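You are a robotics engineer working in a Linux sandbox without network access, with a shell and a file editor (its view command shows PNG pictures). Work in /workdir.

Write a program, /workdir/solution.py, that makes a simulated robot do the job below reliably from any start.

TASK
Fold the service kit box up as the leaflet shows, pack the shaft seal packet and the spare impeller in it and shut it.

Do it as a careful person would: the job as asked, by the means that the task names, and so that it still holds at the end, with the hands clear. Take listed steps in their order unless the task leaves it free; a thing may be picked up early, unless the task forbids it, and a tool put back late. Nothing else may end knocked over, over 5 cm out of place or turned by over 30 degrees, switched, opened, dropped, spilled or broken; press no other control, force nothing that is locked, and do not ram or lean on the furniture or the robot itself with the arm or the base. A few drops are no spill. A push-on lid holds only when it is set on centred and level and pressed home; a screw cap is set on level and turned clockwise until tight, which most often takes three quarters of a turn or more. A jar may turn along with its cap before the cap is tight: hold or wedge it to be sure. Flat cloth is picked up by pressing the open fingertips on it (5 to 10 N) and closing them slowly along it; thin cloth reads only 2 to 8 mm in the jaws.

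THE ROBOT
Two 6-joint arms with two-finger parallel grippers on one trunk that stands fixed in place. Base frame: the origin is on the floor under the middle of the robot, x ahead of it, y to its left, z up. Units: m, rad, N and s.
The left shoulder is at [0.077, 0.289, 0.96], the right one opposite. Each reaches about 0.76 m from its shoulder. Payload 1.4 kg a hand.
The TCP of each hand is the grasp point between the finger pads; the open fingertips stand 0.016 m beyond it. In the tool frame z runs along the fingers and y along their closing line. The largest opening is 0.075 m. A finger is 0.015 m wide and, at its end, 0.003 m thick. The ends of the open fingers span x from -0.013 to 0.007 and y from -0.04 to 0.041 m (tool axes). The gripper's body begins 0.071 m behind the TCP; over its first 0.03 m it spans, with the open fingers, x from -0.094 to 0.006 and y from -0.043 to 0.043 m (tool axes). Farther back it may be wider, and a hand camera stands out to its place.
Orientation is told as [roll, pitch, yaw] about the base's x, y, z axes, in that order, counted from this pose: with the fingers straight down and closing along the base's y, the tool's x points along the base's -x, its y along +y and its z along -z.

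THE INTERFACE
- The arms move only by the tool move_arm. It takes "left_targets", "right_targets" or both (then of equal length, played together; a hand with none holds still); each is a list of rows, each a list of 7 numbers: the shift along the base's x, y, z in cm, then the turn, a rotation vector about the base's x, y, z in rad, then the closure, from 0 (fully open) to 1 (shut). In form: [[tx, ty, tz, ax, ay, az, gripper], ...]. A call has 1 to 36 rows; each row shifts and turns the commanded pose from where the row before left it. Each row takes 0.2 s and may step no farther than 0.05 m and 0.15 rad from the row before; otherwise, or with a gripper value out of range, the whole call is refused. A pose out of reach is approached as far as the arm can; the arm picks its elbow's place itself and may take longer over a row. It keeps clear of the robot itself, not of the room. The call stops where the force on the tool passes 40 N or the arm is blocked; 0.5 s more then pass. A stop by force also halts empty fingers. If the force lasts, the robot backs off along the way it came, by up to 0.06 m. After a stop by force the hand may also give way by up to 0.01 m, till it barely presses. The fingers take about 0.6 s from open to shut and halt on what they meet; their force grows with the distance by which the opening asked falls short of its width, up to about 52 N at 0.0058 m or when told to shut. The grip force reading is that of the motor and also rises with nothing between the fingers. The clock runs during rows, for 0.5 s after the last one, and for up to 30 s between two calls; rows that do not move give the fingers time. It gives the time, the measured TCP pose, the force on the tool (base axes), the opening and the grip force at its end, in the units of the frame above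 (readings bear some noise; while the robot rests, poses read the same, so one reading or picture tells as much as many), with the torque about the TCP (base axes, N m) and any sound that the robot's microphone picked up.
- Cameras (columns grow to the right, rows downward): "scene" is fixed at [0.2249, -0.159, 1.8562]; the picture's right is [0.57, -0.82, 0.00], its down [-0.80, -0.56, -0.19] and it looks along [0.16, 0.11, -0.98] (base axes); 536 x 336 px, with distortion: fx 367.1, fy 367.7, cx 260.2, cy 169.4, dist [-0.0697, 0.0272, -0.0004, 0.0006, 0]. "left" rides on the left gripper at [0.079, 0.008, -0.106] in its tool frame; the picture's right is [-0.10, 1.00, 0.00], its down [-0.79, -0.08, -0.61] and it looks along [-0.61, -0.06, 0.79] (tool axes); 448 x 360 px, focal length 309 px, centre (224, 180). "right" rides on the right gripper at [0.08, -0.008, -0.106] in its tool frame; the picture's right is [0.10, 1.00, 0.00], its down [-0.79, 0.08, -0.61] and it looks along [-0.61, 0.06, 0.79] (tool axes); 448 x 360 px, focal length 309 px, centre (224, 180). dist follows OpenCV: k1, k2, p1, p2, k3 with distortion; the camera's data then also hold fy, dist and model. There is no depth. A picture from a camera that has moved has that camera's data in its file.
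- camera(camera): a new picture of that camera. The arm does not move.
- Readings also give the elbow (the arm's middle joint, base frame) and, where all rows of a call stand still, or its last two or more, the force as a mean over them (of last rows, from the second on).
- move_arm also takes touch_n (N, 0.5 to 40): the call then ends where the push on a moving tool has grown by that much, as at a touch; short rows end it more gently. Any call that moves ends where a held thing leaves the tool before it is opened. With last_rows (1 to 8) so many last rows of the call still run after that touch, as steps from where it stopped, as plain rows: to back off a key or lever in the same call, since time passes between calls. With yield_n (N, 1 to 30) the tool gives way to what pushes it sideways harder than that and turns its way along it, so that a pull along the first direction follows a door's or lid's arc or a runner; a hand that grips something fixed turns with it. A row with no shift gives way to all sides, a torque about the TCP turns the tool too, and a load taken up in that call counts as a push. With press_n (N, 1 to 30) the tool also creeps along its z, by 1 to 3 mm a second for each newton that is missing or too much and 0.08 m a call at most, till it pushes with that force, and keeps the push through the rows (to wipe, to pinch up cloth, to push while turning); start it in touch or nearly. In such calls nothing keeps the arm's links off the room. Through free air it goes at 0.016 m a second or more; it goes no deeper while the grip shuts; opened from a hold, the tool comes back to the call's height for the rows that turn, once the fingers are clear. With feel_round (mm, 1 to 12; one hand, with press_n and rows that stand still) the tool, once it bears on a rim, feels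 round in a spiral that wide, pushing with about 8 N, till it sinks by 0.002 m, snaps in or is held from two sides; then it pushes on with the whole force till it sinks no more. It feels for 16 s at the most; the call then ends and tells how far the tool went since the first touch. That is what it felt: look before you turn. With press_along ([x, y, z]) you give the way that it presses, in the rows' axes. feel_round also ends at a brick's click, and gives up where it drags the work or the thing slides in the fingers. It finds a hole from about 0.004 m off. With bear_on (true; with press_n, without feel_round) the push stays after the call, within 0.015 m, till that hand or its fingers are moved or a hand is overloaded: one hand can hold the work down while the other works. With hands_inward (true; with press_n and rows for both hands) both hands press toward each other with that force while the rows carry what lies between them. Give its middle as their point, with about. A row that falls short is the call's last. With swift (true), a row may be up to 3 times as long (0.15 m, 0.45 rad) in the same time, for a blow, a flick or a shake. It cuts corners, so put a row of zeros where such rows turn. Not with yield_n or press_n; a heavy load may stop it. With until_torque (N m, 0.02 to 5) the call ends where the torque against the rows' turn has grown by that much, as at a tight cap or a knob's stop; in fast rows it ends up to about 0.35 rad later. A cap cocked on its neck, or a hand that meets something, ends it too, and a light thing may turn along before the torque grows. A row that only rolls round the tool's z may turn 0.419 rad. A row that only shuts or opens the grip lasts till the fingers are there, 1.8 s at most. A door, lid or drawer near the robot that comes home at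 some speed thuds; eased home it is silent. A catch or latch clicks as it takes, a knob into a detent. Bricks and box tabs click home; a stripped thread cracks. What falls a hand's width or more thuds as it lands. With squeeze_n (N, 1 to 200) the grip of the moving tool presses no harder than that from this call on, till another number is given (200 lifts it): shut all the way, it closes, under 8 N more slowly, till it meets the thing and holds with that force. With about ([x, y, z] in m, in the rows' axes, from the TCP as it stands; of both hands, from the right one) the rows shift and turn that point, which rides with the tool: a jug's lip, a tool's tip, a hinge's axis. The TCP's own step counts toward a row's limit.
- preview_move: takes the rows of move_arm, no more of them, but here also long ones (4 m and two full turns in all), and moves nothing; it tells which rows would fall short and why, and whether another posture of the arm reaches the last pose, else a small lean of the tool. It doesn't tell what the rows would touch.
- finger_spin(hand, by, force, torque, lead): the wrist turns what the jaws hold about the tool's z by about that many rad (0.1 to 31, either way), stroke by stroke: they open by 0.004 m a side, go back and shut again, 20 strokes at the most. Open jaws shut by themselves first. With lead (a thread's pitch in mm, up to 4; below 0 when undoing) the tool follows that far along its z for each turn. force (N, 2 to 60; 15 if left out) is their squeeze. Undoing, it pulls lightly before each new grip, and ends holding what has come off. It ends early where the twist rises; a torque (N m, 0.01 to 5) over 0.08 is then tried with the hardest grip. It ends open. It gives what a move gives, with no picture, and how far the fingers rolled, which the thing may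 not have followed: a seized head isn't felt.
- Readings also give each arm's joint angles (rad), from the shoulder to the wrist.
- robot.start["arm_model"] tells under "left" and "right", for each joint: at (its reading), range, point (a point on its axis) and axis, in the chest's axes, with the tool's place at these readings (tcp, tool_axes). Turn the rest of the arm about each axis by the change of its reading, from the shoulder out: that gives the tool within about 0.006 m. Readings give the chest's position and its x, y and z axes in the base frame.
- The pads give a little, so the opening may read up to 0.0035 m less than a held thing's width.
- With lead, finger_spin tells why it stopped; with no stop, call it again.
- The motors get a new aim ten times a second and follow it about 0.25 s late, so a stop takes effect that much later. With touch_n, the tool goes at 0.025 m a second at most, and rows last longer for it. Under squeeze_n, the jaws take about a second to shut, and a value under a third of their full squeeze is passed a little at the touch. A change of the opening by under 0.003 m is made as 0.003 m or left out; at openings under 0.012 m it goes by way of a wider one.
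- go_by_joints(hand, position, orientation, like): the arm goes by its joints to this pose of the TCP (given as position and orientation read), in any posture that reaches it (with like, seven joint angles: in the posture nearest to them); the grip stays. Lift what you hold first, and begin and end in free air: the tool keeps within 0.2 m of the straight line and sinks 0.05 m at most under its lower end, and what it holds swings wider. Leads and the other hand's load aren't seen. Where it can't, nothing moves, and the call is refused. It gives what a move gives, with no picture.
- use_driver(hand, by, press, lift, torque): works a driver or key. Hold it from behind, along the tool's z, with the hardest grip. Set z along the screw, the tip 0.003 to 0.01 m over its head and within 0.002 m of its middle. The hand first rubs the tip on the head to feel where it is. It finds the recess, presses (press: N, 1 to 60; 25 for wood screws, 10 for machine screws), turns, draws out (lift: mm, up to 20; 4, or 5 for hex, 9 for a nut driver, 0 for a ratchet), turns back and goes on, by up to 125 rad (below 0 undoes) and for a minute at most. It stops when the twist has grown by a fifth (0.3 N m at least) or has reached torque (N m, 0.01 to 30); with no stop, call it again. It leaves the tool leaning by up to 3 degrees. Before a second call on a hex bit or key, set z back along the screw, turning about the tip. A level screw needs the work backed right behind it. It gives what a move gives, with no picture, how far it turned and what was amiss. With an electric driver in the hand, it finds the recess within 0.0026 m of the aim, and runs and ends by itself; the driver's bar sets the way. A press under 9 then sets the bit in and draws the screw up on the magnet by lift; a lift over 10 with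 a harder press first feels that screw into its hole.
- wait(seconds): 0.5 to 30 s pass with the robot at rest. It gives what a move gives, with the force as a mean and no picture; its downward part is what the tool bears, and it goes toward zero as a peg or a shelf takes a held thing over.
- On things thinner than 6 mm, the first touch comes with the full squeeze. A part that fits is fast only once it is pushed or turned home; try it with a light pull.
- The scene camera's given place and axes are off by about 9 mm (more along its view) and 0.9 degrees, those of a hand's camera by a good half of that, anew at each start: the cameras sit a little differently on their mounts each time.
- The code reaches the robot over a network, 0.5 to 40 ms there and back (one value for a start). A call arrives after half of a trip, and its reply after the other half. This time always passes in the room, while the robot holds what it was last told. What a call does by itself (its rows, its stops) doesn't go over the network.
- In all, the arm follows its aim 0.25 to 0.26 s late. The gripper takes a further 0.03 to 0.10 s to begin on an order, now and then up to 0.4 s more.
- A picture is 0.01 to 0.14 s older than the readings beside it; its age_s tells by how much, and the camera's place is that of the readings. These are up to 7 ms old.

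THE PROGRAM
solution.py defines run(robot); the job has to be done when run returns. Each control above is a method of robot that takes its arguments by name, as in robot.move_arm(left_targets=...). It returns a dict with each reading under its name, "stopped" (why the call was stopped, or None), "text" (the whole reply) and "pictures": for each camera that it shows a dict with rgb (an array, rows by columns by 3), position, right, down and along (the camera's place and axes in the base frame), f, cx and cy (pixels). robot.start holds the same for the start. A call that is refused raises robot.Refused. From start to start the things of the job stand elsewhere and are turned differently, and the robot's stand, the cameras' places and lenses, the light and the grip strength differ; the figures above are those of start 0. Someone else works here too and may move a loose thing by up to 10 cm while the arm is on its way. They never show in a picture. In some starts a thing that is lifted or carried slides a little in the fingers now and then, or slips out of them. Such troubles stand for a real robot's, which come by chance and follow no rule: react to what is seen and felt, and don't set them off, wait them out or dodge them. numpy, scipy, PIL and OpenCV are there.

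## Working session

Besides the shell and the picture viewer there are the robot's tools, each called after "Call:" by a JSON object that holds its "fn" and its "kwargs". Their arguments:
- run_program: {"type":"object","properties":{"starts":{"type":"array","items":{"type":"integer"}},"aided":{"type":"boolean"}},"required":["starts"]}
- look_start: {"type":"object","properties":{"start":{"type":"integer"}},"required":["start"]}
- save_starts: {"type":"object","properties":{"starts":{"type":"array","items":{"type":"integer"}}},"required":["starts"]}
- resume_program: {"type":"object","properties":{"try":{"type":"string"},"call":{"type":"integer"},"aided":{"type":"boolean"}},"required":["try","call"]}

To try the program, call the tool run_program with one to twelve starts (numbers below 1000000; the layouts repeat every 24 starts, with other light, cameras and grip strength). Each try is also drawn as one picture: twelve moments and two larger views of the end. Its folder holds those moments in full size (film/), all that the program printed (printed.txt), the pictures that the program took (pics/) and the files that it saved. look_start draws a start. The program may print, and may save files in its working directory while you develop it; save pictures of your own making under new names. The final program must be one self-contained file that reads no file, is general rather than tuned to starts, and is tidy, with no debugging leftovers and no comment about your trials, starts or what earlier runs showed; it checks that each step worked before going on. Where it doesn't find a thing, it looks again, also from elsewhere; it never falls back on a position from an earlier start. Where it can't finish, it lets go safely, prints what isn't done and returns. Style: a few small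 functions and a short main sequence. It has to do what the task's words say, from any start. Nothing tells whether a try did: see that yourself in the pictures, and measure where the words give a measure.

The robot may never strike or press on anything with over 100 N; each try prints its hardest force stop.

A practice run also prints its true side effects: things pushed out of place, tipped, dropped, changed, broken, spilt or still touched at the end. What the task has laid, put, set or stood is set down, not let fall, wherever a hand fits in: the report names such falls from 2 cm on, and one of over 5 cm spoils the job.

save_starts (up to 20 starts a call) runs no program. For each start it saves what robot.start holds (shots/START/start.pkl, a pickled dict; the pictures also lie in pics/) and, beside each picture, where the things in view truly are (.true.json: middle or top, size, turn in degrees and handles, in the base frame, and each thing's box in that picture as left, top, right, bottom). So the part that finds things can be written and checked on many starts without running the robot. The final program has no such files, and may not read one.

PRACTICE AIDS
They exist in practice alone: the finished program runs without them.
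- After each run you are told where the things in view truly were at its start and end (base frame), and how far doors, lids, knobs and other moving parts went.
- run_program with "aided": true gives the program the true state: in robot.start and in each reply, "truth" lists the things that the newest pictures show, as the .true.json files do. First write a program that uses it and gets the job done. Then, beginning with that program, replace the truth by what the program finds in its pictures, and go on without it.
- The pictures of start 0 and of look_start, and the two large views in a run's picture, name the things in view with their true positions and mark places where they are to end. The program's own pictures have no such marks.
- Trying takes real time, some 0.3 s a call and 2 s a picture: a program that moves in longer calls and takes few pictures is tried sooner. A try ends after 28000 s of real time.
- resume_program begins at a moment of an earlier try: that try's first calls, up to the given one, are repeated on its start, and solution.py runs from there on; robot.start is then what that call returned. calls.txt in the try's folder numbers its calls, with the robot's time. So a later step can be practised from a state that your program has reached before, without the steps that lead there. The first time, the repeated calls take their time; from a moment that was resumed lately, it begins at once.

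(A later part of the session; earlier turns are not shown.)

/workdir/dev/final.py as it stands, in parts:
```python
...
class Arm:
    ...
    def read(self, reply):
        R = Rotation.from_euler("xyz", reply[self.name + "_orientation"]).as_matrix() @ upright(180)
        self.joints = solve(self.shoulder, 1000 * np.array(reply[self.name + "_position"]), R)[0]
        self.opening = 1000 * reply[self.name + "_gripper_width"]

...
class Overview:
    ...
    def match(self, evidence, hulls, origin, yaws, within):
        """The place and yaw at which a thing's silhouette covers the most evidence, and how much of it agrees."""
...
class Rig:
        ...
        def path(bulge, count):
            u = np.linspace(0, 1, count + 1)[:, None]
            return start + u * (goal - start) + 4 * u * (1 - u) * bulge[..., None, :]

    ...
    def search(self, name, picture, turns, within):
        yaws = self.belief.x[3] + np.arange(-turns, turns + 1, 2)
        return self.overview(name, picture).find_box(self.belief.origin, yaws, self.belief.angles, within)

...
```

```bash
cd /workdir/dev; sed -n '/^class Belief/,$p' p1.py; cat mont.py; cat dry.py
```

```text
class Belief:
    """A Kalman estimate of the box's place, its crease angles and both arms' calibration, fed by pictures."""

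    PLACE, ANGLES = slice(0, 4), slice(4, 4 + len(NAMES))
    CAL = {"left": slice(ANGLES.stop, ANGLES.stop + 16), "right": slice(ANGLES.stop + 16, ANGLES.stop + 32)}

    def __init__(self, start):
        self.x = np.r_[0, 0, TABLE, 0, np.zeros(len(NAMES)), Arm.USUAL, Arm.USUAL]
        self.cov = np.diag(np.r_[15, 15, 3, 3, np.full(len(NAMES), 0.05), Arm.SPREAD, Arm.SPREAD] ** 2)
        self.arms = {name: Arm(name, start, self.x[self.CAL[name]]) for name in HANDS}

    @property
    def origin(self):
        return self.x[:3].copy()

    @property
    def axes(self):
        return turn(Z, self.x[3])

    @property
    def pose(self):
        return self.x[[0, 1, 3]]

    @property
    def angles(self):
        return self.x[self.ANGLES]

    def place_box(self, place, yaw):
        """Adopt a rough place."""
        self.x[:2], self.x[3] = place[:2], yaw
        self.loosen(6, 2)

    def angle(self, name):
        return self.x[self.ANGLES][NAMES.index(name)]

    def expect(self, name, angle, spread):
        """Replace what is known of a crease."""
        i = self.ANGLES.start + NAMES.index(name)
        self.x[i], self.cov[i], self.cov[:, i] = angle, 0, 0
        self.cov[i, i] = spread ** 2

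    def loosen(self, shift, twist):
        """Allow for the box having slid."""
        self.cov[self.PLACE, self.PLACE] += np.diag(vec(shift, shift, 0, twist) ** 2)

    def folded(self):
        return fold_up(self.origin, self.x[3], self.x[self.ANGLES])

    def outline(self):
        return box_outline(self.origin, self.x[3], self.angles)

    def hand_view(self, name, picture, jitter=np.zeros(6)):
        position, axes, _ = self.arms[name].camera()
        return View(picture, position + jitter[:3], expm(jitter[3:]) @ axes)

    def motion_in(self, view, name, points):
        """How the pixels of fixed points move with the state and with the camera's own jitter."""
        pixel = np.stack([view.project(points + 0.01 * e) - view.project(points) for e in np.eye(3)], -1) / 0.01
        jitter = -np.concatenate([pixel, np.cross((points - view.position)[:, None], pixel)], -1)
        state = np.zeros((len(points), 2, len(self.x)))
        state[..., self.CAL[name]] = jitter @ self.arms[name].camera()[2]
        return pixel, np.concatenate([state, jitter], -1)

    def see_fingertips(self, name, pictures):
        """Fix the camera's mount by the tips of the open fingers, which stay dark in every picture."""
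        arm = self.arms[name]
        brightest = np.max([gaussian_filter(p["rgb"].mean(2), 0.6) for p in pictures], 0)
        tips = np.array([[5.5, side * 39.5, 16] for side in (1, -1)])

        def pixels(cal):
            return View(pictures[0], arm.mount[0] + cal[10:13], expm(cal[13:16]) @ arm.mount[1]).project(tips).ravel()

        found = []
        for u, v in pixels(np.zeros(16)).reshape(2, 2).astype(int):
            patch = brightest[v - 55:v + 75, u - 55:u + 55]
            level = (np.percentile(patch, 3) + np.percentile(patch[:15], 50)) / 2
            labels = cv2.connectedComponents((patch < level).astype(np.uint8))[1]
            finger = np.isin(labels, labels[-1][labels[-1] > 0])
            top = np.flatnonzero(finger.sum(1) >= 2)
            if not len(top) or top[0] < 3:
                return
            rows = slice(top[0] - 1, top[0] + 3)
            column = np.nonzero(finger[rows])[1].mean()
            profile = sample(patch, np.c_[np.full(50, column), top[0] - 3 + np.arange(50) / 10])
            found += [u - 55 + column, v - 55 + top[0] - 3 + np.argmax(profile < level) / 10]
        H = np.zeros((4, len(self.x)))
        H[:, self.CAL[name]] = np.stack([pixels(arm.cal + 1e-4 * e) - pixels(arm.cal) for e in np.eye(16)], 1) / 1e-4
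        gain = self.cov @ H.T @ np.linalg.inv(H @ self.cov @ H.T + 0.5 ** 2 * np.eye(4))
        self.x += gain @ (found - pixels(arm.cal))
        self.cov -= gain @ H @ self.cov

    def visible_edges(self, view, hidden):
        """Points of the box's silhouette that this camera sees, with their pixels, image normals and panels."""
        R = np.tile(self.folded()[0][EDGE_PANEL], (2, 1, 1))
        along, face = np.einsum("nij,nj->ni", R, np.r_[EDGE_ALONG, -EDGE_ALONG]), R[:, :, 2]
        points = np.tile(self.outline(), (2, 1))
        outward = np.cross(along, points - view.position)
        points += CARD / 2 * np.sign(np.sum(outward * face, 1, keepdims=True)) * face
        uv = view.project(points)
        normal = unit((view.project(points + 0.1 * along) - uv)[:, ::-1] * [1, -1] + 1e-9)
        box = covered(view, box_hulls(self.origin, self.x[3], self.angles), 0).astype(np.float32)
        seen = ((points - view.position) @ view.axes[:, 2] > 40) & (sample(hidden, uv, 1) < 0.5)
        seen &= sample(box, uv + 2.2 * normal) + sample(box, uv + 8 * normal) < 0.3
        return points[seen], uv[seen], normal[seen], np.tile(EDGE_PANEL, 2)[seen]

    def see_box(self, name, picture, guess=None):
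        """Fit the box's outline to a hand camera's picture. Returns the share of the outline that agrees.

        The fit sets out from the guess, if there is one, for where the box shows in this picture.
        """
        n = len(self.x)
        drift = np.zeros(n)
        drift[self.CAL[name]][:6] = 0.04 * DEG
        drift[self.ANGLES] = 2.0 * (np.abs(self.angles) > 10) * (np.diag(self.cov)[self.ANGLES] < 9)
        prior = np.r_[self.x, np.zeros(6)]
        information = np.linalg.inv(np.pad(self.cov + np.diag(drift ** 2), (0, 6))
                                    + np.diag(np.r_[np.zeros(n), [0.6] * 3, [0.12 * DEG] * 3] ** 2))
        state, cov = prior.copy(), np.linalg.inv(information)
        if guess is not None:
            state[[0, 1, 3]] = self.x[[0, 1, 3]] = guess
            cov /= 9
        view = self.hand_view(name, picture)
        hands = hand_hulls(self.arms[name])[:3] + hand_hulls(self.arms[other(name)])
        hidden = covered(view, hands, 8).astype(np.float32)
        brown = np.minimum(tones(view)[0], 0.55)
        for shrink in (1, 0.8, 0.6, 0.4, 0.25, 0.15, 0.08, 0.04, 0.02):
            view = self.hand_view(name, picture, state[n:])
            points, uv, normal, panel = self.visible_edges(view, hidden)
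            if len(points) < 10:
                break
            pixel, H = self.motion_in(view, name, points)
            _, _, creases, axes = self.folded()
            H[..., :3] = pixel
            H[..., 3] = np.einsum("nij,nj->ni", pixel, np.cross(Z, points - self.origin)) * DEG
            swing = np.cross(axes, points[:, None] - creases) * MOVES[panel][..., None] * DEG
            H[..., self.ANGLES][..., 1:] = np.einsum("nij,nkj->nik", pixel, swing[:, 1:])
            H = np.einsum("ni,nik->nk", normal, H)
            reach = np.clip(3 * shrink * np.sqrt(np.sum(H @ cov * H, 1)), 3, 60)
            offset, strength = nearest_edge(brown, hidden, uv, normal, reach)
            found = strength > 0.1
            step = np.zeros(n + 6)
            for k in range(10):
                scale = np.maximum(0.7, reach * (1 if k < 2 else 0.2))
                weight = found / (1 + ((offset - H @ step) / scale) ** 2) ** 2 / (reach / 2) ** 2
                total = information + (H.T * weight) @ H
                step = np.linalg.solve(total, (H.T * weight) @ offset - information @ (state - prior))
            state += step
            self.x[:] = state[:n]
        else:
            agree = found & (np.abs(offset - H @ step) < 1.5)
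            self.last_fit = view, uv, agree  # dev
            if agree.mean() > 0.4:
                self.cov = np.linalg.inv(total)[:n, :n]
                return agree.mean()
        self.x[:] = prior[:n]
        return 0.0


def nearest_edge(image, hidden, uv, normal, reach):
    """Offset and size of the clearest drop in the image along each normal, near ones preferred."""
    steps = np.arange(-reach.max() - 2, reach.max() + 2.1, 0.5)
    line = uv[:, None] + normal[:, None] * steps[:, None]
    values, blocked = sample(image, line), sample(hidden, line, 1) > 0
    drop = np.where(blocked[:, :-6] | blocked[:, 6:], 0, values[:, :-6] - values[:, 6:])
    steps = steps[3:-3]
    away = np.abs(steps) / reach[:, None]
    best = np.clip(np.where(away <= 1, drop * (1 - 0.4 * away), -1).argmax(1), 1, len(steps) - 2)
    around = [drop[np.arange(len(uv)), best + k] for k in (-1, 0, 1)]
    return steps[best] + 0.5 * peak(*around), around[1]
import sys,cv2,numpy as np,glob
run=sys.argv[1]; ims=[]
for n in sys.argv[2:]:
    f=glob.glob(f'/workdir/runs/{run}/pics/{int(n):03d}_*.png')[0]; im=cv2.resize(cv2.imread(f),(448,360)) if 'scene' not in f else cv2.resize(cv2.imread(f)[30:330,80:453],(448,360))
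    cv2.putText(im,f.split('/')[-1][:-4],(5,20),0,0.6,(0,255,255),2); ims.append(im)
while len(ims)%3: ims.append(ims[0]*0)
cv2.imwrite('/workdir/dev/out/m.png',np.vstack([np.hstack(ims[i:i+3]) for i in range(0,len(ims),3)]))
"dry run: python3 dev/dry.py CHECKPOINT stage... ; arms follow their aims exactly"
import sys; sys.path.insert(0,'/workdir/dev'); sys.path.insert(0,'/workdir')
import os, solution as S, pickle, collections, time
from solution import *
import p3,p4,p5,p6
class Fake:
    Refused=KeyError; wait=lambda s,**k:{}
    n=0; clock=0; T={}; last=collections.defaultdict(lambda:9.0)
def play(g,**o):
    g.secs+=0.5+0.2*max(len(a.rows) for a in g.arms.values())
    for h,a in g.arms.items():
        r=np.array([x for x,_ in a.rows]); a.rewind(a.state())
        if len(r):
            a,b=np.linalg.norm(r[:,:3],axis=1).max(),np.linalg.norm(r[:,3:6],axis=1).max()
            if a>5 or b>0.15: print('  ROW TOO LONG',h,a,b)
        arm=g.arms[h]; arm.joints=arm.aim; arm.opening=arm.width if arm.width>0 else 52 if sys._getframe(1).f_globals['__name__']=='p4' else 2.3
    gap=(cdist(*(balls_of(a.shoulder,a.sent,a.opening) for a in g.arms.values()))-RADII-RADII[:,None]).min()
    if gap<int(os.environ.get('GAP',15)): print('  GAP',round(gap),sys._getframe(1).f_code.co_name,end=';')
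    g.clicks+=sys._getframe(1).f_code.co_name=='click_tabs'
class OV:
    eye=1e7*Z
    def find_angle(s,b,p): return b.angle(p)
    def find_box(s,o,y,*a): return o,np.mean(y),1
    def find_item(s,i,o,*a,**k): return o,0,float(sys._getframe(2).f_code.co_name!='lid_angle')
Rig.play=play; Rig.picture=lambda g,c:None; Rig.look=lambda g,h,p=None,**k:(g.use_box_frame(),1)[1]; Rig.debug=lambda g,t,*a:t.startswith('SETB') and print(t); Rig.overview=lambda *a:OV()
g=pickle.load(open('/workdir/dev/ck/'+sys.argv[1]+'.pkl','rb'))[0]; g.robot=Fake(); g.packed={}; g.secs=0; g.clicks=0
for h,a in g.arms.items(): a.cal=g.belief.x[g.belief.CAL[h]]; a.rewind(a.state())
p4.see_item=p6.see_item=lambda *a:True
pr=print; p4.draw_in=lambda g,i:(lambda d:(pr("draw",i,d[1],round(d[0],2),d[4]),g.items.update({i:(g.items[i][0]+g.axes@d[4],g.items[i][1])})))(p4.plan_draw(g,i))
import builtins; builtins.print=lambda *a,**k: None if a and str(a[0]).startswith(('look','measure','inside','again')) else pr(*a,**k)
for n in sys.argv[2:]:
    t=time.time(); getattr(S,n+"_")(g); print("==",n,round(time.time()-t,1),round(g.secs),*[p[0][:2].round() for p in g.items.values()]); g.secs=0
```

```bash
cd /workdir; ls runs/133_start2019/ runs/133_start2019/pics | tail -120 | tr '\n' ' '; tail -5 runs/133_start2019/printed.txt
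```

```text
343_left.json 343_left.png 346_right.json 346_right.png 358_right.json 358_right.png 362_right.json 362_right.png 365_left.json 365_left.png 389_left.json 389_left.png 393_scene.json 393_scene.png 394_scene.json 394_scene.png 396_left.json 396_left.png 403_left.json 403_left.png 406_left.json 406_left.png 409_right.json 409_right.png 437_right.json 437_right.png 441_right.json 441_right.png 444_left.json 444_left.png 469_left.json 469_left.png 472_scene.json 472_scene.png 473_scene.json 473_scene.png 475_left.json 475_left.png 482_left.json 482_left.png 485_right.json 485_right.png 490_left.json 490_left.png 518_left.json 518_left.png 521_right.json 521_right.png 523_right.json 523_right.png 527_right.json 527_right.png 532_right.json 532_right.png 535_right.json 535_right.png 539_right.json 539_right.png 545_right.json 545_right.png 548_right.json 548_right.png 550_left.json 550_left.png 596_scene.json 596_scene.png 597_scene.json 597_scene.png 599_right.json 599_right.png 601_scene.json 601_scene.png 603_right.json 603_right.png 605_scene.json 605_scene.png 607_right.json 607_right.png 609_scene.json 609_scene.png 611_right.json 611_right.png 613_scene.json 613_scene.png 615_right.json 615_right.png 617_scene.json 617_scene.png 619_right.json 619_right.png 621_right.json 621_right.png 623_right.json 623_right.png 625_scene.json 625_scene.png 627_right.json 627_right.png 629_right.json 629_right.png 631_right.json 631_right.png 633_scene.json 633_scene.png 635_right.json 635_right.png 637_right.json 637_right.png 639_right.json 639_right.png 641_scene.json 641_scene.png 643_right.json 643_right.png 645_left.json 645_left.png 647_left.json 647_left.png 649_left.json 649_left.png Not done, as the box's outline is not to be seen: shut the lid
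```

```bash
cd /workdir; python dev/mont.py 133_start2019 482 485 490 518 521 523; awk 'NR>=482 && NR<=522' runs/133_start2019/calls.txt | cut -c1-200; ls runs/133_start2019
```

```text
482 1025.2 s move_arm
483 1025.2 s camera
484 1029.2 s move_arm
485 1032.1 s move_arm
486 1032.1 s camera
487 1034.5 s move_arm
488 1037.7 s move_arm
489 1042.1 s move_arm
490 1042.1 s camera
491 1043.9 s move_arm
492 1045.8 s move_arm
493 1049.0 s move_arm
494 1051.1 s move_arm
495 1051.2 s camera
496 1054.8 s move_arm
497 1057.6 s move_arm
498 1057.6 s camera
499 1059.4 s move_arm
500 1059.4 s camera
501 1066.8 s move_arm
502 1068.6 s move_arm
503 1070.5 s move_arm
504 1072.2 s move_arm
505 1074.0 s move_arm
506 1075.5 s move_arm
507 1076.8 s move_arm
508 1078.2 s move_arm
509 1079.5 s move_arm
510 1080.8 s move_arm
511 1082.1 s move_arm
512 1083.3 s move_arm
513 1084.4 s move_arm
514 1085.3 s move_arm
515 1086.2 s move_arm
516 1089.6 s move_arm
517 1092.7 s move_arm
518 1093.7 s move_arm
519 1094.8 s move_arm
520 1096.3 s move_arm
521 1097.6 s move_arm
522 1098.6 s move_arm
calls.txt
film
film.png
pics
printed.txt
solution.py
```

View /workdir/dev/out/m.png

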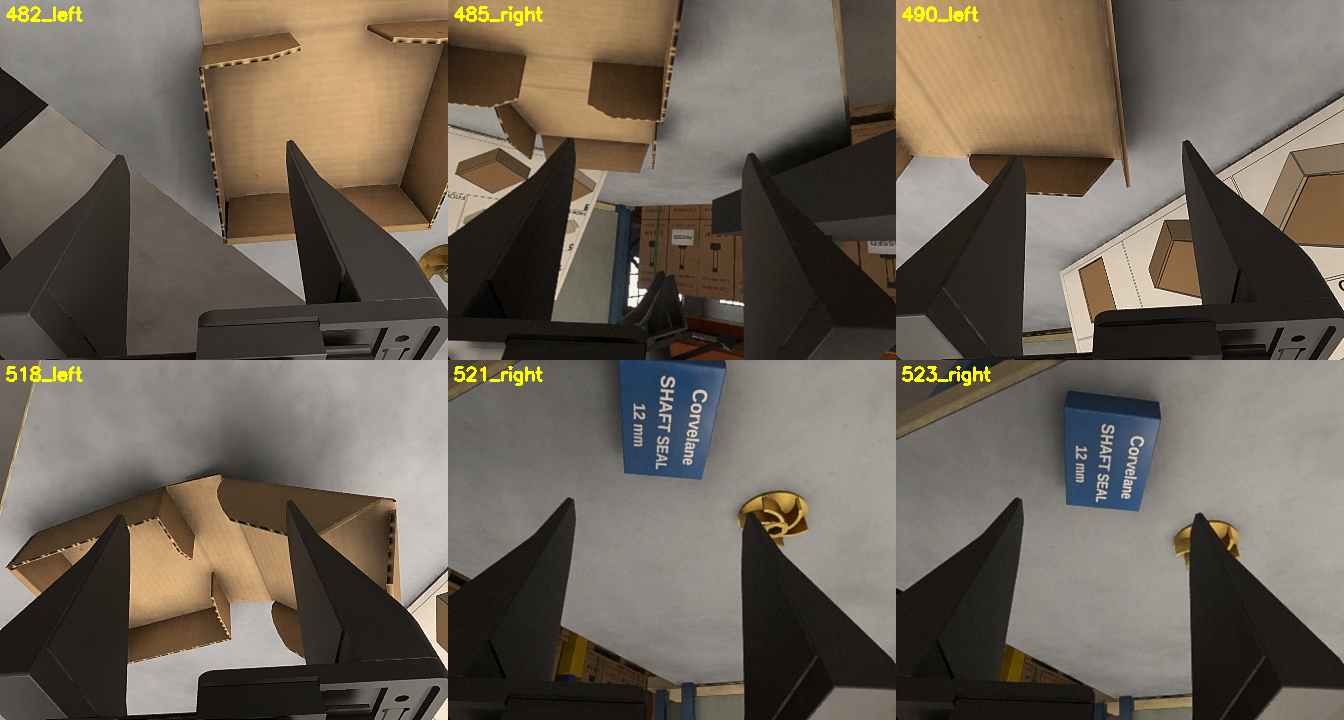

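```bash
cd /workdir/dev; cat sol_full.py; cat build.py; cat ed.py; cat sb.sh
```

```text
import sys; sys.path.insert(0,'/workdir/dev')
from p6 import *
from devkit import *
def dbg(g,tag,h=''):
    if tag.startswith(SNAP): g.picture(h)
    if not tag.startswith(QUIET): show(g,tag,h[:1])
QUIET=("bear",)
SNAP=("none",)
Rig.debug=dbg
_look=Rig.look
def lk(g,h,*a,**k):
    o=g.belief.pose; s=_look(g,h,*a,**k); print('look',h,round(s,2),g.belief.pose-o); return s
Rig.look=lk
TAGS='surv room sm sp em ep front roll bp bm flap wm wp back pk pi shut'.split()
def mk(tag,step):
    def f(g): attempt(g,*step[1:])
    f.__name__=tag; globals()[tag+'_']=f; return f
ALL=[mk(t,s) for t,s in zip(TAGS,STEPS)]
def run(robot): staged(robot,Rig,ALL)
"build the self-contained solution: python dev/build.py -> dev/final.py"
import re,ast
src=[open(f'/workdir/dev/{n}.py').read() for n in 'p1 p1b p2 p3 p4 p5 p6'.split()]
head,rest=src[0].split('import cv2',1)
body=[]
for s in ['import cv2'+rest]+src[1:]:
    L=[l for l in s.split('\n') if not re.match(r'(from \S+ )?import ',l)]
    L=[l for l in L if not (l.strip().startswith(('rig.debug(','print(','self.debug(')) and 'Not done' not in l) and not l.endswith('# dev')]
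    body.append('\n'.join(L).strip('\n'))
out=head+'''import re
from collections import namedtuple
from contextlib import suppress
from itertools import product

import cv2
import numpy as np
from scipy.ndimage import gaussian_filter, map_coordinates
from scipy.spatial.distance import cdist
from scipy.spatial.transform import Rotation

'''+'\n\n\n'.join(body)+'\n'
ast.parse(out); open('/workdir/dev/final.py','w').write(out)
t=ast.parse(out); names=[n.id for n in ast.walk(t) if isinstance(n,ast.Name) and isinstance(n.ctx,ast.Load)]+[n.attr for n in ast.walk(t) if isinstance(n,ast.Attribute) and isinstance(n.ctx,ast.Load)]
for n in ast.walk(t):
    if isinstance(n,(ast.FunctionDef,ast.ClassDef)) and n.name not in names and not n.name.startswith('__') and n.name!='run': print('unused',n.name)
    if isinstance(n,ast.FunctionDef):
        st={x.id for x in ast.walk(n) if isinstance(x,ast.Name) and isinstance(x.ctx,ast.Store)}|{a.arg for a in n.args.args}; ld={x.id for x in ast.walk(n) if isinstance(x,ast.Name) and isinstance(x.ctx,ast.Load)}
        for v in st-ld-{'_','self'}: print('unused in',n.name,v)
for n in t.body:
    if isinstance(n,ast.Assign):
        for x in ast.walk(n):
            if isinstance(x,ast.Name) and isinstance(x.ctx,ast.Store) and x.id not in names and x.id!='_': print('unused',x.id)
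print(len(out.split('\n')),'lines; longest',max(map(len,out.split('\n'))),sum(len(l)>120 for l in out.split('\n')),'over 120')
def sub(f,a,b):
    f='/workdir/dev/'+f+'.py'; s=open(f).read(); assert s.count(a)==1,(f,s.count(a),a); open(f,'w').write(s.replace(a,b))
#!/bin/bash
# setbacks of a batch
for d in /workdir/runs/$1_*; do echo "--- $(basename $d): $(grep -o '== [a-z]*' $d/log.txt | tail -1)"; grep -E 'SETBACK|Error|   ! ' $d/log.txt | grep -v "heard: click" | sed 's/ l:.*//' | cut -c1-${2:-170} | head -${3:-12}; done
```

```bash
cd /workdir; f=runs/132_start1323/log.txt; n=$(grep -n "== wp\|wp" $f | tail -1 | cut -d: -f1); grep -n "lifted" $f | tail -3; tail -n +$n $f | head -45 | cut -c1-260
```

```text
311:410 lifted 3 -26 l:64,217,23 P-0,0,-0 w74.9 g0 w+=3
313:412 lifted 44 5 l:115,206,24 P-9,-1,2 w74.9 g0 w+=36
350:459 lifted l:1,256,178 P0,0,0 w49.9 g0 bk=18 ld=-0 fl=70
435 == wp box[498   4 742] 39 t0 be-=88 s-=90 be+=87 w-=87 s+=89 fr=90 w+=95 fe-=90 tp=87 fe+=90 fl=74 in=92 | est[490.8  -3.8 740.9  38.7] s-=89 s+=88 fe-=90 fe+=90 be-=90 be+=88 fr=88 tp=90 in=90 fl=75 w-=87 w+=89
bring back [490.8  -3.8  38.7] [421.6  47.6   8.8]
see packet scene [ 561.9 -225.2] 12 0.98
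see impeller scene [ 628.7 -136.1] 0 0.95
slide left 1.41 [-86.5  48.   26.5] [-21.9  83.4   0. ] -30
look left 0.97 [-0.1  0.2 -0. ]
441 nipped l:-88,52,22 P0,-0,1 w2.6 g21
442 hold l:-88,52,22 P0,-0,1 w2.6 g21
443 slid l:-72,169,27 P0,-0,-0 w2.6 g21 box[427  51 745] 9 t1
look left 0.93 [-1.6 -1.1 -0. ]
share 1.09 left (0, 180, -12) hold [-86.5 -28.8  26.5] [ 0.   6.4 -7.7] [-0.  -7.7 -6.4]
look right 0.9 [-1.1 -0.5 -0.2]
451 nipped r:-88,-29,25 P-0,-0,0 w2.6 g28 box[427  51 742] 10 t0
452 hold r:-89,-30,22 P-0,-1,-6 w2.6 g28
look left 0.98 [-1.  -1.  -0.3]
456 nipped l:-2,275,22 P0,-0,-3 w2.6 g23 fl=80
458 held l:-0,173,182 P0,-1,2 w2.6 g23 bk=48 ld=12 fl=62
459 lifted l:1,256,178 P0,0,0 w49.9 g0 bk=18 ld=-0 fl=70
left 0.96 (0, 180, 0, -27)
460 swept [  0.  262.9  43.2] [0. 0. 0.] l:0,264,43 P-0,-1,-2 w0.0 g10
461 swept [  0.  254.3  65.4] [-0.1  0.1 -0.3] l:1,254,68 P0,-1,-0 w0.0 g10 bk=22
462 swept [  0.  243.1  86.5] [-0.1  0.1 -0.7] l:1,243,89 P0,-1,-1 w0.0 g10 bk=28 ld=2
463 swept [  0.  229.4 106. ] [-0.2 -0.1 -1. ] l:1,231,109 P-0,-2,-3 w0.0 g10 bk=33 ld=4
464 swept [  0.  213.4 123.7] [-0.3 -0.2 -1.4] l:1,215,127 P-1,-3,-3 w0.0 g10 bk=38 ld=6
465 swept [  0.  195.4 139.4] [-0.3 -0.2 -1.9] l:-0,195,143 P-0,-2,-2 w0.0 g10 bk=45 ld=8
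466 swept [  0.  175.6 152.7] [-0.2 -0.2 -1.9] l:-1,176,153 P-0,-2,-3 w0.0 g10 bk=50 ld=10
467 swept [  0.  154.3 163.5] [-0.2 -0.3 -1.7] l:-1,156,162 P-0,-2,-2 w0.0 g10 bk=56
468 swept [  0.  131.9 171.6] [-0.1 -0.3 -1.6] l:-1,132,171 P-0,-1,-0 w0.0 g11 bk=64
469 swept [  0.  108.6 177. ] [-0.  -0.2 -1.4] l:-1,107,176 P0,-1,-1 w0.0 g10 bk=73 be-=89
470 swept [  0.   84.9 179.4] [ 0.  -0.2 -1.2] l:-0,84,178 P-0,-2,-2 w0.0 g10 bk=80 be+=89
471 swept [  0.   78.1 179.6] [ 0.1 -0.1 -1. ] l:-1,77,178 P0,-1,-1 w0.0 g10 bk=83
472 swept [  0.   66.1 179.6] [ 0.1  0.  -0.8] l:-0,65,178 P0,-1,-1 w0.0 g10 bk=86
473 swept [  0.   66.1 179.6] [ 0.1  0.1 -0.7] l:1,65,179 P0,-1,-1 w0.0 g10
474 swept [  0.   66.1 179.6] [-0.   0.2 -0.6] l:1,65,179 P0,-1,-1 w0.0 g11
475 held l:1,65,179 P0,-1,-1 w0.0 g10
peer left 0.96 [165.   0.]
coarse 45.0 look left 0.97 [ 2.5 -0.5  0.3]
measure back 41
482 == back box[427  51 741] 10 t0 bk=41 be-=88 s-=90 ld=0 be+=88 w-=87 s+=89 fr=90 w+=95 fe-=90 tp=87 fe+=90 fl=70 in=92 | est[422.7  42.3 740.8   8.7] s-=89 s+=90 fe-=90 fe+=90 be-=90 be+=87 fr=87 tp=91 in=90 bk=41 fl=75 w-=88 w+=96
carry packet right 1.1 [  97.4 -291.5    1.6] [ 2.6  0.3 -9.7] [30.9  3.   4.6] [-9.7  0.  -2.6]
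see packet right [ 554.7 -232.8] 16 0.86
carry packet right 1.1 [  90.8 -291.6    1.6] [ 2.6  0.3 -9.7] [30.9  3.   4.6] [-9.7  0.  -2.6]
485 down r:87,-293,-2 P0,0,-1 w74.9 g0
486 gripped r:88,-292,-2 P0,0,0 w49.0 g16
look right 0.71 [-0.4 -0.1 -0. ]
```

```bash
cd /workdir; cat > dev/t71.py <<'E'
import glob,re,sys
import numpy as np
rows=[]
for f in sorted(sum([glob.glob(f'/workdir/runs/{b}_*/log.txt') for b in sys.argv[1:]],[])):
    s=open(f).read()
    if '== wp' not in s: continue
    s=s.split('== wp')[1].split('== back')[0]
    if ' lifted ' not in s: continue
    pre,s=s.split(' lifted ',1)
    held=re.findall(r'held .*',pre)[-1][-22:]
    ld=0;bk=0;out=[];mz=[];L=[]
    for l in s.split('\n'):
        m=re.search(r'ld=(-?\d+)',l); ld=int(m[1]) if m else ld
        m=re.search(r'bk=(-?\d+)',l); bk=int(m[1]) if m else bk
        m=re.match(r'\d+ swept \[(.*?)\] \[(.*?)\] [lr]:(\S+) P(\S+)',l)
        if m:
            p,mo,at=np.array(m[1].split(),float),np.array(m[2].split(),float),np.array(m[3].split(','),float)
            mz.append(mo[2]); L.append(ld); out.append(at[2]-p[2])
    print(f.split('/')[3],held,'maxld',max(L),'bk',bk,'more',min(mz),max(mz),'dz',np.round(out).astype(int).tolist())
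E
python dev/t71.py 129 130 131 132
```

```text
130_start1218  g24 bk=48 ld=11 fl=62 maxld 10 bk 88 more -1.9 0.0 dz [0, 3, 2, 4, 3, 2, 1, 2, -1, -2, -2, -2, -2, -2, -2]
130_start1219  g23 fl=59 ld=11 bk=48 maxld 10 bk 87 more -2.5 0.0 dz [2, 5, 4, 3, 2, 4, 0, 0, -3, -3, -2, -2, -2, -2, -2]
130_start1220  g23 bk=47 ld=12 fl=52 maxld 10 bk 87 more -1.7 0.0 dz [0, 4, 2, 3, 2, 3, 0, 0, 0, -1, -1, -2, -2, -2, -1]
130_start1221 l=58 s-=90 ld=12 bk=48 maxld 10 bk 87 more -1.3 0.1 dz [-1, 3, 2, 2, 2, 2, 1, 0, -1, -1, -2, -2, -2, -2, -2]
130_start1222 k=48 s-=90 ld=12 fl=52 maxld 10 bk 88 more -1.9 0.0 dz [-1, 5, 2, 3, 2, 3, 1, 0, -1, -3, -3, -3, 0, 0, 0]
130_start1223  g24 ld=12 fl=52 bk=48 maxld 10 bk 87 more -1.6 0.0 dz [0, 3, 2, 2, 3, 2, 1, 0, -1, -3, -3, -3, -2, -2, -2]
130_start1224  g22 bk=48 ld=11 fl=63 maxld 10 bk 86 more -1.8 0.0 dz [-1, 3, 4, 3, 3, 2, 0, 0, 0, -2, -2, -2, -1, -1, -1]
130_start1226  g21 bk=48 ld=12 fl=51 maxld 10 bk 86 more -1.2 0.0 dz [1, 3, 2, 1, 2, 1, 0, 0, 1, -2, -2, -2, -2, -1, -1]
130_start1228  g24 bk=48 ld=12 fl=63 maxld 10 bk 87 more -1.6 0.0 dz [-1, 3, 2, 3, 2, 2, 0, 0, -1, -3, -1, -2, -2, -1, -1]
130_start1231  g20 fl=56 ld=11 bk=48 maxld 10 bk 86 more -1.6 0.0 dz [0, 3, 2, 2, 3, 3, 0, 0, -1, -1, -2, -2, -3, -2, -2]
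130_start1235  g23 bk=49 ld=12 fl=51 maxld 10 bk 88 more -1.2 0.0 dz [0, 3, 2, 1, 1, 2, 1, 0, -2, -1, -1, -1, -1, -1, -1]
130_start1240  g20 bk=48 ld=11 fl=52 maxld 10 bk 87 more -1.8 0.0 dz [1, 3, 2, 3, 3, 2, 0, 0, -2, -2, -1, -2, -2, -2, -2]
131_start1300  g23 bk=49 ld=11 fl=62 maxld 10 bk 87 more -1.3 0.2 dz [0, 3, 2, 2, 1, 2, 0, 2, -3, -2, -2, -2, -2, -2, -1]
131_start1301  g18 bk=49 ld=12 fl=62 maxld 10 bk 86 more -0.6 0.8 dz [-2, 1, 0, 1, 0, 1, -1, 0, 0, -2, -2, -2, -2, -2, -2]
131_start1302 k=48 ld=12 s-=90 fl=63 maxld 10 bk 88 more -2.1 0.0 dz [0, 5, 2, 3, 3, 1, 1, 0, -1, -1, -2, -3, -2, -2, -2]
131_start1303  g19 bk=48 ld=11 fl=63 maxld 10 bk 86 more -2.0 0.0 dz [-1, 2, 2, 3, 4, 3, 0, 0, -1, -2, -3, -3, -2, -2, -1]
131_start1304 k=48 s-=91 ld=12 fl=63 maxld 10 bk 87 more -1.0 0.3 dz [0, 2, 2, 2, 0, 3, -1, 0, -3, -2, -1, -1, -1, -1, -1]
131_start1305  g23 bk=48 ld=12 fl=62 maxld 10 bk 87 more -2.2 0.0 dz [1, 5, 2, 3, 2, 3, 1, 2, -3, -3, -2, -3, -3, -1, -1]
131_start1306  g26 bk=47 ld=11 fl=64 maxld 10 bk 86 more -1.4 0.0 dz [-2, 2, 2, 4, 2, 1, -1, 0, -1, -2, -2, -2, -2, -2, -2]
131_start1307  g21 bk=48 ld=12 fl=63 maxld 9 bk 87 more -1.5 0.0 dz [0, 3, 0, 2, 1, 2, 2, 2, -1, -2, -2, -1, -1, -1, -1]
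131_start1308 k=47 s-=90 ld=11 fl=64 maxld 10 bk 87 more -1.6 0.0 dz [0, 3, 2, 3, 3, 2, 1, 0, -2, -2, -1, -2, -2, -2, -1]
131_start1309  g26 bk=47 ld=12 fl=63 maxld 10 bk 87 more -2.1 0.0 dz [2, 3, 4, 3, 3, 2, 0, 2, -3, -3, -1, -1, -1, -1, -1]
131_start1310  g23 bk=48 ld=12 fl=62 maxld 10 bk 87 more -2.1 0.0 dz [1, 3, 4, 3, 3, 2, 1, 0, -1, -3, -2, -3, -2, -2, -2]
131_start1311  g23 bk=48 ld=11 fl=63 maxld 10 bk 87 more -1.7 0.0 dz [0, 3, 2, 3, 2, 3, 1, 0, -1, -2, -2, -3, 0, 0, 0]
132_start1312 k=47 s-=90 ld=12 fl=63 maxld 10 bk 88 more -1.9 0.0 dz [0, 5, 2, 3, 2, 1, 0, 2, -1, -3, -2, -3, -2, -2, -2]
132_start1313  g24 bk=48 ld=11 fl=62 maxld 10 bk 87 more -1.6 0.1 dz [1, 2, 2, 3, 2, 2, 1, 0, -2, -2, -2, -3, -2, -2, -2]
132_start1314  g23 bk=49 ld=11 fl=62 maxld 9 bk 87 more -2.2 0.0 dz [2, 4, 4, 3, 2, 1, 1, 2, -3, -3, -1, -1, -1, -1, -1]
132_start1315  g20 bk=48 ld=12 fl=63 maxld 10 bk 87 more -1.9 0.0 dz [-3, 3, 2, 5, 2, 3, 0, -2, -1, -3, -3, -2, -2, -2, -2]
132_start1316  g23 bk=48 ld=12 fl=63 maxld 10 bk 87 more -1.6 0.0 dz [-1, 2, 2, 3, 3, 2, 1, 0, 0, -2, -1, -2, -2, -2, -2]
132_start1317  g21 bk=48 ld=12 fl=62 maxld 10 bk 86 more -1.7 0.0 dz [-1, 2, 2, 3, 2, 2, 1, 0, 1, -2, -2, -3, -2, -1, -1]
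132_start1318  g20 bk=49 ld=12 fl=62 maxld 9 bk 87 more -1.6 0.1 dz [1, 3, 2, 3, 1, 1, 1, 0, 1, -4, -3, -3, -2, -2, -2]
132_start1319  g24 bk=48 ld=12 fl=63 maxld 10 bk 87 more -2.4 0.0 dz [2, 5, 4, 3, 3, 2, 1, 0, 1, -3, -1, -2, -2, -1, -2]
132_start1320  g23 bk=49 ld=11 fl=62 maxld 9 bk 87 more -1.1 0.2 dz [-1, 2, 2, 3, 1, 1, 0, 0, -1, -3, -2, -2, -2, -2, -2]
132_start1321  g20 bk=48 ld=11 fl=62 maxld 10 bk 87 more -2.1 0.0 dz [0, 3, 4, 3, 2, 3, 1, 0, -1, 0, -2, -3, -3, -2, -2]
132_start1322  g21 bk=48 ld=11 fl=62 maxld 10 bk 87 more -1.5 0.0 dz [0, 4, 2, 2, 3, 2, 0, 0, 1, -2, -1, -2, -2, -2, -2]
132_start1323  g23 bk=48 ld=12 fl=62 maxld 10 bk 86 more -1.9 0.0 dz [0, 3, 2, 3, 3, 4, 0, -2, -1, -1, -1, -2, -2, -1, -1]
```

```bash
cd /workdir; head -3 runs/133_start2019/calls.txt; awk 'NR>=490 && NR<=560' runs/133_start2019/calls.txt | cut -c1-60 | paste - - - ; ls runs/133_start2019/pics/*.png | wc -l; grep -c camera runs/133_start2019/calls.txt;  ls runs/133_start2019/pics/*.png | sed 's/.*\///' | tr '\n' ' '; echo; grep camera runs/133_start2019/calls.txt | cut -d' ' -f1 | tr '\n' ' '
```

```text
1 2.6 s move_arm
2 4.1 s move_arm
3 4.2 s camera
490 1042.1 s camera	491 1043.9 s move_arm	492 1045.8 s move_arm
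493 1049.0 s move_arm	494 1051.1 s move_arm	495 1051.2 s camera
496 1054.8 s move_arm	497 1057.6 s move_arm	498 1057.6 s camera
499 1059.4 s move_arm	500 1059.4 s camera	501 1066.8 s move_arm
502 1068.6 s move_arm	503 1070.5 s move_arm	504 1072.2 s move_arm
505 1074.0 s move_arm	506 1075.5 s move_arm	507 1076.8 s move_arm
508 1078.2 s move_arm	509 1079.5 s move_arm	510 1080.8 s move_arm
511 1082.1 s move_arm	512 1083.3 s move_arm	513 1084.4 s move_arm
514 1085.3 s move_arm	515 1086.2 s move_arm	516 1089.6 s move_arm
517 1092.7 s move_arm	518 1093.7 s move_arm	519 1094.8 s move_arm
520 1096.3 s move_arm	521 1097.6 s move_arm	522 1098.6 s move_arm
523 1099.5 s move_arm	524 1100.8 s move_arm	525 1102.9 s move_arm
526 1104.7 s move_arm	527 1106.0 s move_arm	528 1107.1 s move_arm
529 1108.0 s move_arm	530 1109.0 s move_arm	531 1109.9 s move_arm
532 1110.8 s move_arm	533 1111.8 s move_arm	534 1112.7 s move_arm
535 1113.8 s move_arm	536 1114.9 s move_arm	537 1116.1 s move_arm
538 1117.0 s move_arm	539 1117.9 s move_arm	540 1119.7 s move_arm
541 1127.4 s move_arm	542 1130.5 s move_arm	543 1136.7 s move_arm
544 1140.9 s move_arm	545 1140.9 s camera	546 1141.3 s camera
547 1144.5 s move_arm	548 1144.5 s camera	549 1147.8 s move_arm
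550 1147.8 s camera	551 1150.8 s move_arm	552 1150.8 s camera
553 1154.2 s move_arm	554 1154.2 s camera	555 1157.3 s move_arm
556 1157.3 s camera	557 1160.7 s move_arm	558 1160.7 s camera
559 1163.6 s move_arm	560 1163.7 s camera	
121
118
000_left.png 000_right.png 000_scene.png 003_scene.png 005_left.png 008_left.png 010_left.png 013_left.png 015_left.png 019_right.png 022_right.png 024_right.png 027_right.png 029_right.png 033_right.png 035_scene.png 036_scene.png 037_scene.png 038_scene.png 040_right.png 051_scene.png 052_scene.png 053_scene.png 054_scene.png 056_right.png 067_scene.png 068_scene.png 069_scene.png 070_scene.png 072_left.png 075_right.png 080_left.png 081_right.png 086_left.png 090_right.png 126_right.png 131_right.png 134_left.png 167_left.png 172_left.png 175_right.png 188_right.png 191_scene.png 192_scene.png 194_left.png 202_left.png 205_left.png 208_right.png 221_right.png 224_scene.png 225_scene.png 227_left.png 234_left.png 238_left.png 241_right.png 259_right.png 264_left.png 267_right.png 320_right.png 325_left.png 337_left.png 343_left.png 346_right.png 358_right.png 362_right.png 365_left.png 389_left.png 393_scene.png 394_scene.png 396_left.png 403_left.png 406_left.png 409_right.png 437_right.png 441_right.png 444_left.png 469_left.png 472_scene.png 473_scene.png 475_left.png 482_left.png 485_right.png 490_left.png 518_left.png 521_right.png 523_right.png 527_right.png 532_right.png 535_right.png 539_right.png 545_right.png 548_right.png 550_left.png 596_scene.png 597_scene.png 599_right.png 601_scene.png 603_right.png 605_scene.png 607_right.png 609_scene.png 611_right.png 613_scene.png 615_right.png 617_scene.png 619_right.png 621_right.png 623_right.png 625_scene.png 627_right.png 629_right.png 631_right.png 633_scene.png 635_right.png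 637_right.png 639_right.png 641_scene.png 643_right.png 645_left.png 647_left.png 649_left.png 
3 5 7 9 11 13 16 18 20 22 24 27 29 30 31 32 34 42 43 44 45 47 55 56 57 58 60 62 66 67 71 74 104 108 111 140 144 147 158 161 162 164 171 174 177 188 191 192 194 201 204 207 224 228 231 281 286 297 302 305 316 320 323 346 349 350 352 359 362 365 391 395 398 422 425 426 428 435 438 443 469 472 474 478 483 486 490 495 498 500 545 546 548 550 552 554 556 558 560 562 564 566 568 570 572 574 576 578 580 582 584 586 588 590 592 594 596 598 
```

```bash
cd /workdir; cat runs/133_start2019/pics/490_left.json; echo; ls runs/133_start2019/film; cat dev/devkit.py | head -80
```

```text
{"position": [0.2753, 0.3424, 0.9166], "right": [-0.0021, 0.9914, -0.131], "down": [0.6202, 0.1041, 0.7775], "along": [0.7845, -0.0796, -0.6151], "f": 309.1, "cx": 224.0, "cy": 180.0, "age_s": 0.131}
00_0s.png
01_62s.png
02_101s.png
03_254s.png
04_390s.png
05_545s.png
06_726s.png
07_898s.png
08_1141s.png
09_1161s.png
10_1184s.png
11_1230s.png
import sys,os,pickle,glob,time,numpy as np,cv2
np.set_printoptions(precision=1,suppress=True,linewidth=220)
SHORT={'left side':'side-','right side':'side+','left front ear':'front ear-','right front ear':'front ear+','left back ear':'back ear-','right back ear':'back ear+',
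 'front wall':'front','wall top':'top','inner wall':'inner','back wall':'back','lid':'lid','lid flap':'flap','left lid wing':'wing-','right lid wing':'wing+'}
AB={'side-':'s-','side+':'s+','front ear-':'fe-','front ear+':'fe+','back ear-':'be-','back ear+':'be+','front':'fr','top':'tp','inner':'in','back':'bk','lid':'ld','flap':'fl','wing-':'w-','wing+':'w+'}
class Spy:
    "wraps the robot: counts calls, keeps the truth"
    def __init__(s,robot):
        s.r=robot; s.start=robot.start; s.Refused=robot.Refused; s.T={}; s.n=0; s.pics=[]; s.take(robot.start)
    def take(s,r):
        if 'clock' in r: s.clock=r['clock']
        if 'left_position' in r: s.last=r
        t=r.get('truth',[]); t=t if isinstance(t,list) else t['things']
        for x in t: n=x['name'].replace('service kit box ',''); s.T[SHORT.get(n,n)]=x
    def __getattr__(s,k):
        f=getattr(s.r,k)
        def g(**kw):
            r=f(**kw); s.n+=1; s.take(r)
            if k!='preview_move':
                odd=[l for l in r['text'].split('\n') if l and not l.startswith(('stops so far','left_','right_','clock','chest','left joints','right joints'))]
                if odd and k!='camera': print('   !',s.n,str(odd)[:300])
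            if k=='camera': s.pics.append(dict(n=s.n,cam=kw['camera'],pic=r['pictures'][kw['camera']],r={a:b for a,b in s.last.items() if a.startswith(('left_','right_'))},T=dict(s.T)))
            return r
        return g
    def ang(s,n): return s.T[n]['now']
    def box(s): b=s.T['service kit box']; return np.array(b['centre'])*1000,b['yaw']
def push(rig,h):
    import p1
    a=rig.arms[h]; tcp,R,axes,points=p1.chain(a.shoulder,a.joints)
    lever=np.cross(axes,tcp+R@a.point-points)/(p1.STIFFNESS*p1.FRICTION)[:,None]
    lag=(a.sent-a.joints-p1.DROOP)/p1.FRICTION-0.7*a.sliding
    return np.linalg.lstsq(lever,lag,rcond=None)[0]@rig.axes
def show(rig,tag,hands='',est=False):
    s=rig.robot; o=[f'{s.n} {tag}']
    for h,a in rig.arms.items():
        if h[0] in hands: o.append(f"{h[0]}:"+'%.0f,%.0f,%.0f'%tuple(rig.at(h)[0])+' P%.0f,%.0f,%.0f'%tuple(push(rig,h))+f" w{a.opening:.1f} g{s.last[h+'_grasp_force']:.0f}")
    if 'service kit box' in s.T:
        c,y=s.box(); b=np.r_[c,y,s.T['service kit box']['tilt']]; old=s.__dict__.setdefault('old',{})
        if est or np.abs(b-old.get('b',0)).max()>2.5: o.append(f"box{c.round().astype(int)} {y:.0f} t{b[4]:.0f}"); old['b']=b
        for n,t in s.T.items():
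            if 'now' in t and (abs(t['now']-old.get(n,0))>1 or est and abs(t['now'])>1.5): o.append(f"{AB[n]}={t['now']:.0f}"); old[n]=t['now']
    if est: o.append(f"| est{rig.belief.x[:4]} "+' '.join(f"{AB[n]}={rig.belief.angle(n):.0f}" for n in AB if abs(rig.belief.angle(n))>0.9))
    print(*o)
def key(r): return f"{r['clock']:.1f}_"+'_'.join(f'{v:.3f}' for v in list(r['left_position'])+list(r['right_position']))
def staged(robot,Rig,stages):
    "runs the stages; after each one a checkpoint is saved, which a resumed run picks up"
    sys.stdout=open('log.txt','w',buffering=1)
    spy=Spy(robot); first=0; rig=None
    if robot.start['clock']>0:
        best=None
        for f in glob.glob('/workdir/dev/ck/*.key'):
            v=np.loadtxt(f); d=abs(v[0]-spy.clock)*0.003+np.abs(v[1:]-np.r_[spy.last['left_position'],spy.last['right_position']]).sum()
            if best is None or d<best[0]: best=(d,f)
        print('resume',best); rig,name,spy.T,spy.n=pickle.load(open(best[1][:-4]+'.pkl','rb')); rig.robot=spy; spy.take(robot.start); rig.note(robot.start)
        for h,a in rig.arms.items(): a.cal=rig.belief.x[rig.belief.CAL[h]]; a.rewind(a.state())
        first=[f.__name__ for f in stages].index(name)+1
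    else: rig=Rig(spy)
    try:
        for f in stages[first:]:
            f(rig); spy.take(spy.wait(seconds=0.5)); show(rig,'== '+f.__name__,est=True)
            rig.robot=None; p=f"/workdir/dev/ck/{os.path.basename(os.getcwd())}_{f.__name__}"
            pickle.dump((rig,f.__name__,spy.T,spy.n),open(p+'.pkl','wb')); rig.robot=spy
            np.savetxt(p+'.key',np.r_[spy.clock,spy.last['left_position'],spy.last['right_position']])
    except Exception:
        import traceback; print(traceback.format_exc()[-1500:]); show(rig,'failed','lr',True)
    pickle.dump(spy.pics,open('pics.pkl','wb'))
```

```bash
cd /workdir; cat > dev/t72.py <<'E'
import glob,sys,os
for run,p0 in (('133_start2019',490),):
    P=sorted(int(os.path.basename(f)[:3]) for f in glob.glob(f'/workdir/runs/{run}/pics/*.png'))[3:]
    L=[l.split() for l in open(f'/workdir/runs/{run}/calls.txt')]
    C=[int(l[0]) for l in L if l[3]=='camera']
    i=P.index(p0); print(C[i-2:i+2],P[i-2:i+2])
    print([(l[0],round(float(l[1])-float(k[1]),1),l[3][:4]) for k,l in zip(L[C[i-2]-1:C[i+1]],L[C[i-2]:C[i+1]+1])])
L=[l.split() for l in open(f'/workdir/runs/132_start1323/calls.txt')]
print([(l[0],round(float(l[1])-float(k[1]),1),l[3][:4]) for k,l in zip(L[447:482],L[448:483])])
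E
python dev/t72.py
```

```text
[435, 438, 443, 469] [482, 485, 490, 518]
[('436', 3.6, 'move'), ('437', 4.0, 'move'), ('438', 0.0, 'came'), ('439', 1.9, 'move'), ('440', 3.8, 'move'), ('441', 1.1, 'move'), ('442', 2.0, 'move'), ('443', 0.0, 'came'), ('444', 1.8, 'move'), ('445', 5.1, 'move'), ('446', 7.8, 'move'), ('447', 2.1, 'move'), ('448', 4.3, 'move'), ('449', 4.7, 'move'), ('450', 1.4, 'move'), ('451', 1.3, 'move'), ('452', 1.3, 'move'), ('453', 1.4, 'move'), ('454', 1.3, 'move'), ('455', 1.3, 'move'), ('456', 1.3, 'move'), ('457', 1.4, 'move'), ('458', 1.3, 'move'), ('459', 1.3, 'move'), ('460', 1.0, 'move'), ('461', 1.1, 'move'), ('462', 0.9, 'move'), ('463', 0.9, 'move'), ('464', 6.6, 'move'), ('465', 6.8, 'move'), ('466', 1.9, 'move'), ('467', 4.6, 'move'), ('468', 2.7, 'move'), ('469', 0.0, 'came'), ('470', 2.9, 'move')]
[('449', 0.0, 'came'), ('450', 1.8, 'move'), ('451', 3.8, 'move'), ('452', 1.2, 'move'), ('453', 2.0, 'move'), ('454', 0.0, 'came'), ('455', 1.7, 'move'), ('456', 5.5, 'move'), ('457', 7.7, 'move'), ('458', 2.2, 'move'), ('459', 4.3, 'move'), ('460', 4.8, 'move'), ('461', 1.4, 'move'), ('462', 1.3, 'move'), ('463', 1.3, 'move'), ('464', 1.3, 'move'), ('465', 1.3, 'move'), ('466', 1.4, 'move'), ('467', 1.3, 'move'), ('468', 1.3, 'move'), ('469', 1.3, 'move'), ('470', 1.4, 'move'), ('471', 0.9, 'move'), ('472', 1.1, 'move'), ('473', 0.9, 'move'), ('474', 0.9, 'move'), ('475', 6.6, 'move'), ('476', 6.8, 'move'), ('477', 1.9, 'move'), ('478', 4.6, 'move'), ('479', 2.7, 'move'), ('480', 0.0, 'came'), ('481', 2.9, 'move'), ('482', 1.0, 'wait'), ('483', 2.4, 'move')]
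```

```bash
cd /workdir; ls runs/133_start2023/pics/*.png | sed 's/.*\///;s/.png//;s/_left/l/;s/_right/r/;s/_scene/S/' | tr '\n' ' '; ls runs/133_start2023/film
```

```text
000l 000r 000S 003S 005l 008l 010l 013l 015l 019r 022r 024r 027r 029r 033r 035S 036S 037S 038S 040r 051S 052S 053S 054S 056r 067S 068S 069S 070S 072l 075r 080l 081r 085S 086S 088l 090r 093r 099l 1001r 1004r 1006l 100r 104S 1052S 1054r 105S 107l 109r 114l 115r 120l 124r 158r 163r 167l 173S 175l 178r 180r 185l 214l 219l 222r 235r 238S 239S 241l 248l 252l 254l 258r 270r 275l 278r 296r 299S 301r 304l 307r 325r 328S 330r 333l 336r 354r 358l 362r 364r 366r 440S 442r 445l 447S 449r 452l 455r 457r 459r 478r 481S 483r 486l 488l 490l 492S 494r 497l 500r 502r 521r 525l 528r 601S 603r 606l 609r 611r 629r 634l 636l 638l 640S 641S 642S 644l 651l 654l 656S 658r 661l 664r 678r 682l 685r 734r 739l 750l 754S 755S 757l 764l 767l 770r 781r 786r 788r 792l 813l 816S 817S 819r 826r 829l 832r 839S 841r 844l 847r 866r 869S 870S 872r 879r 882r 885l 909l 913S 914S 916l 923l 926r 931l 958l 961r 965r 970r 973r 975S 977r 980l 984l 989l 992r 996r 00_0s.png
01_74s.png
02_199s.png
03_376s.png
04_673s.png
05_930s.png
06_1169s.png
07_1263s.png
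08_1525s.png
09_1735s.png
10_1975s.png
11_2026s.png
```

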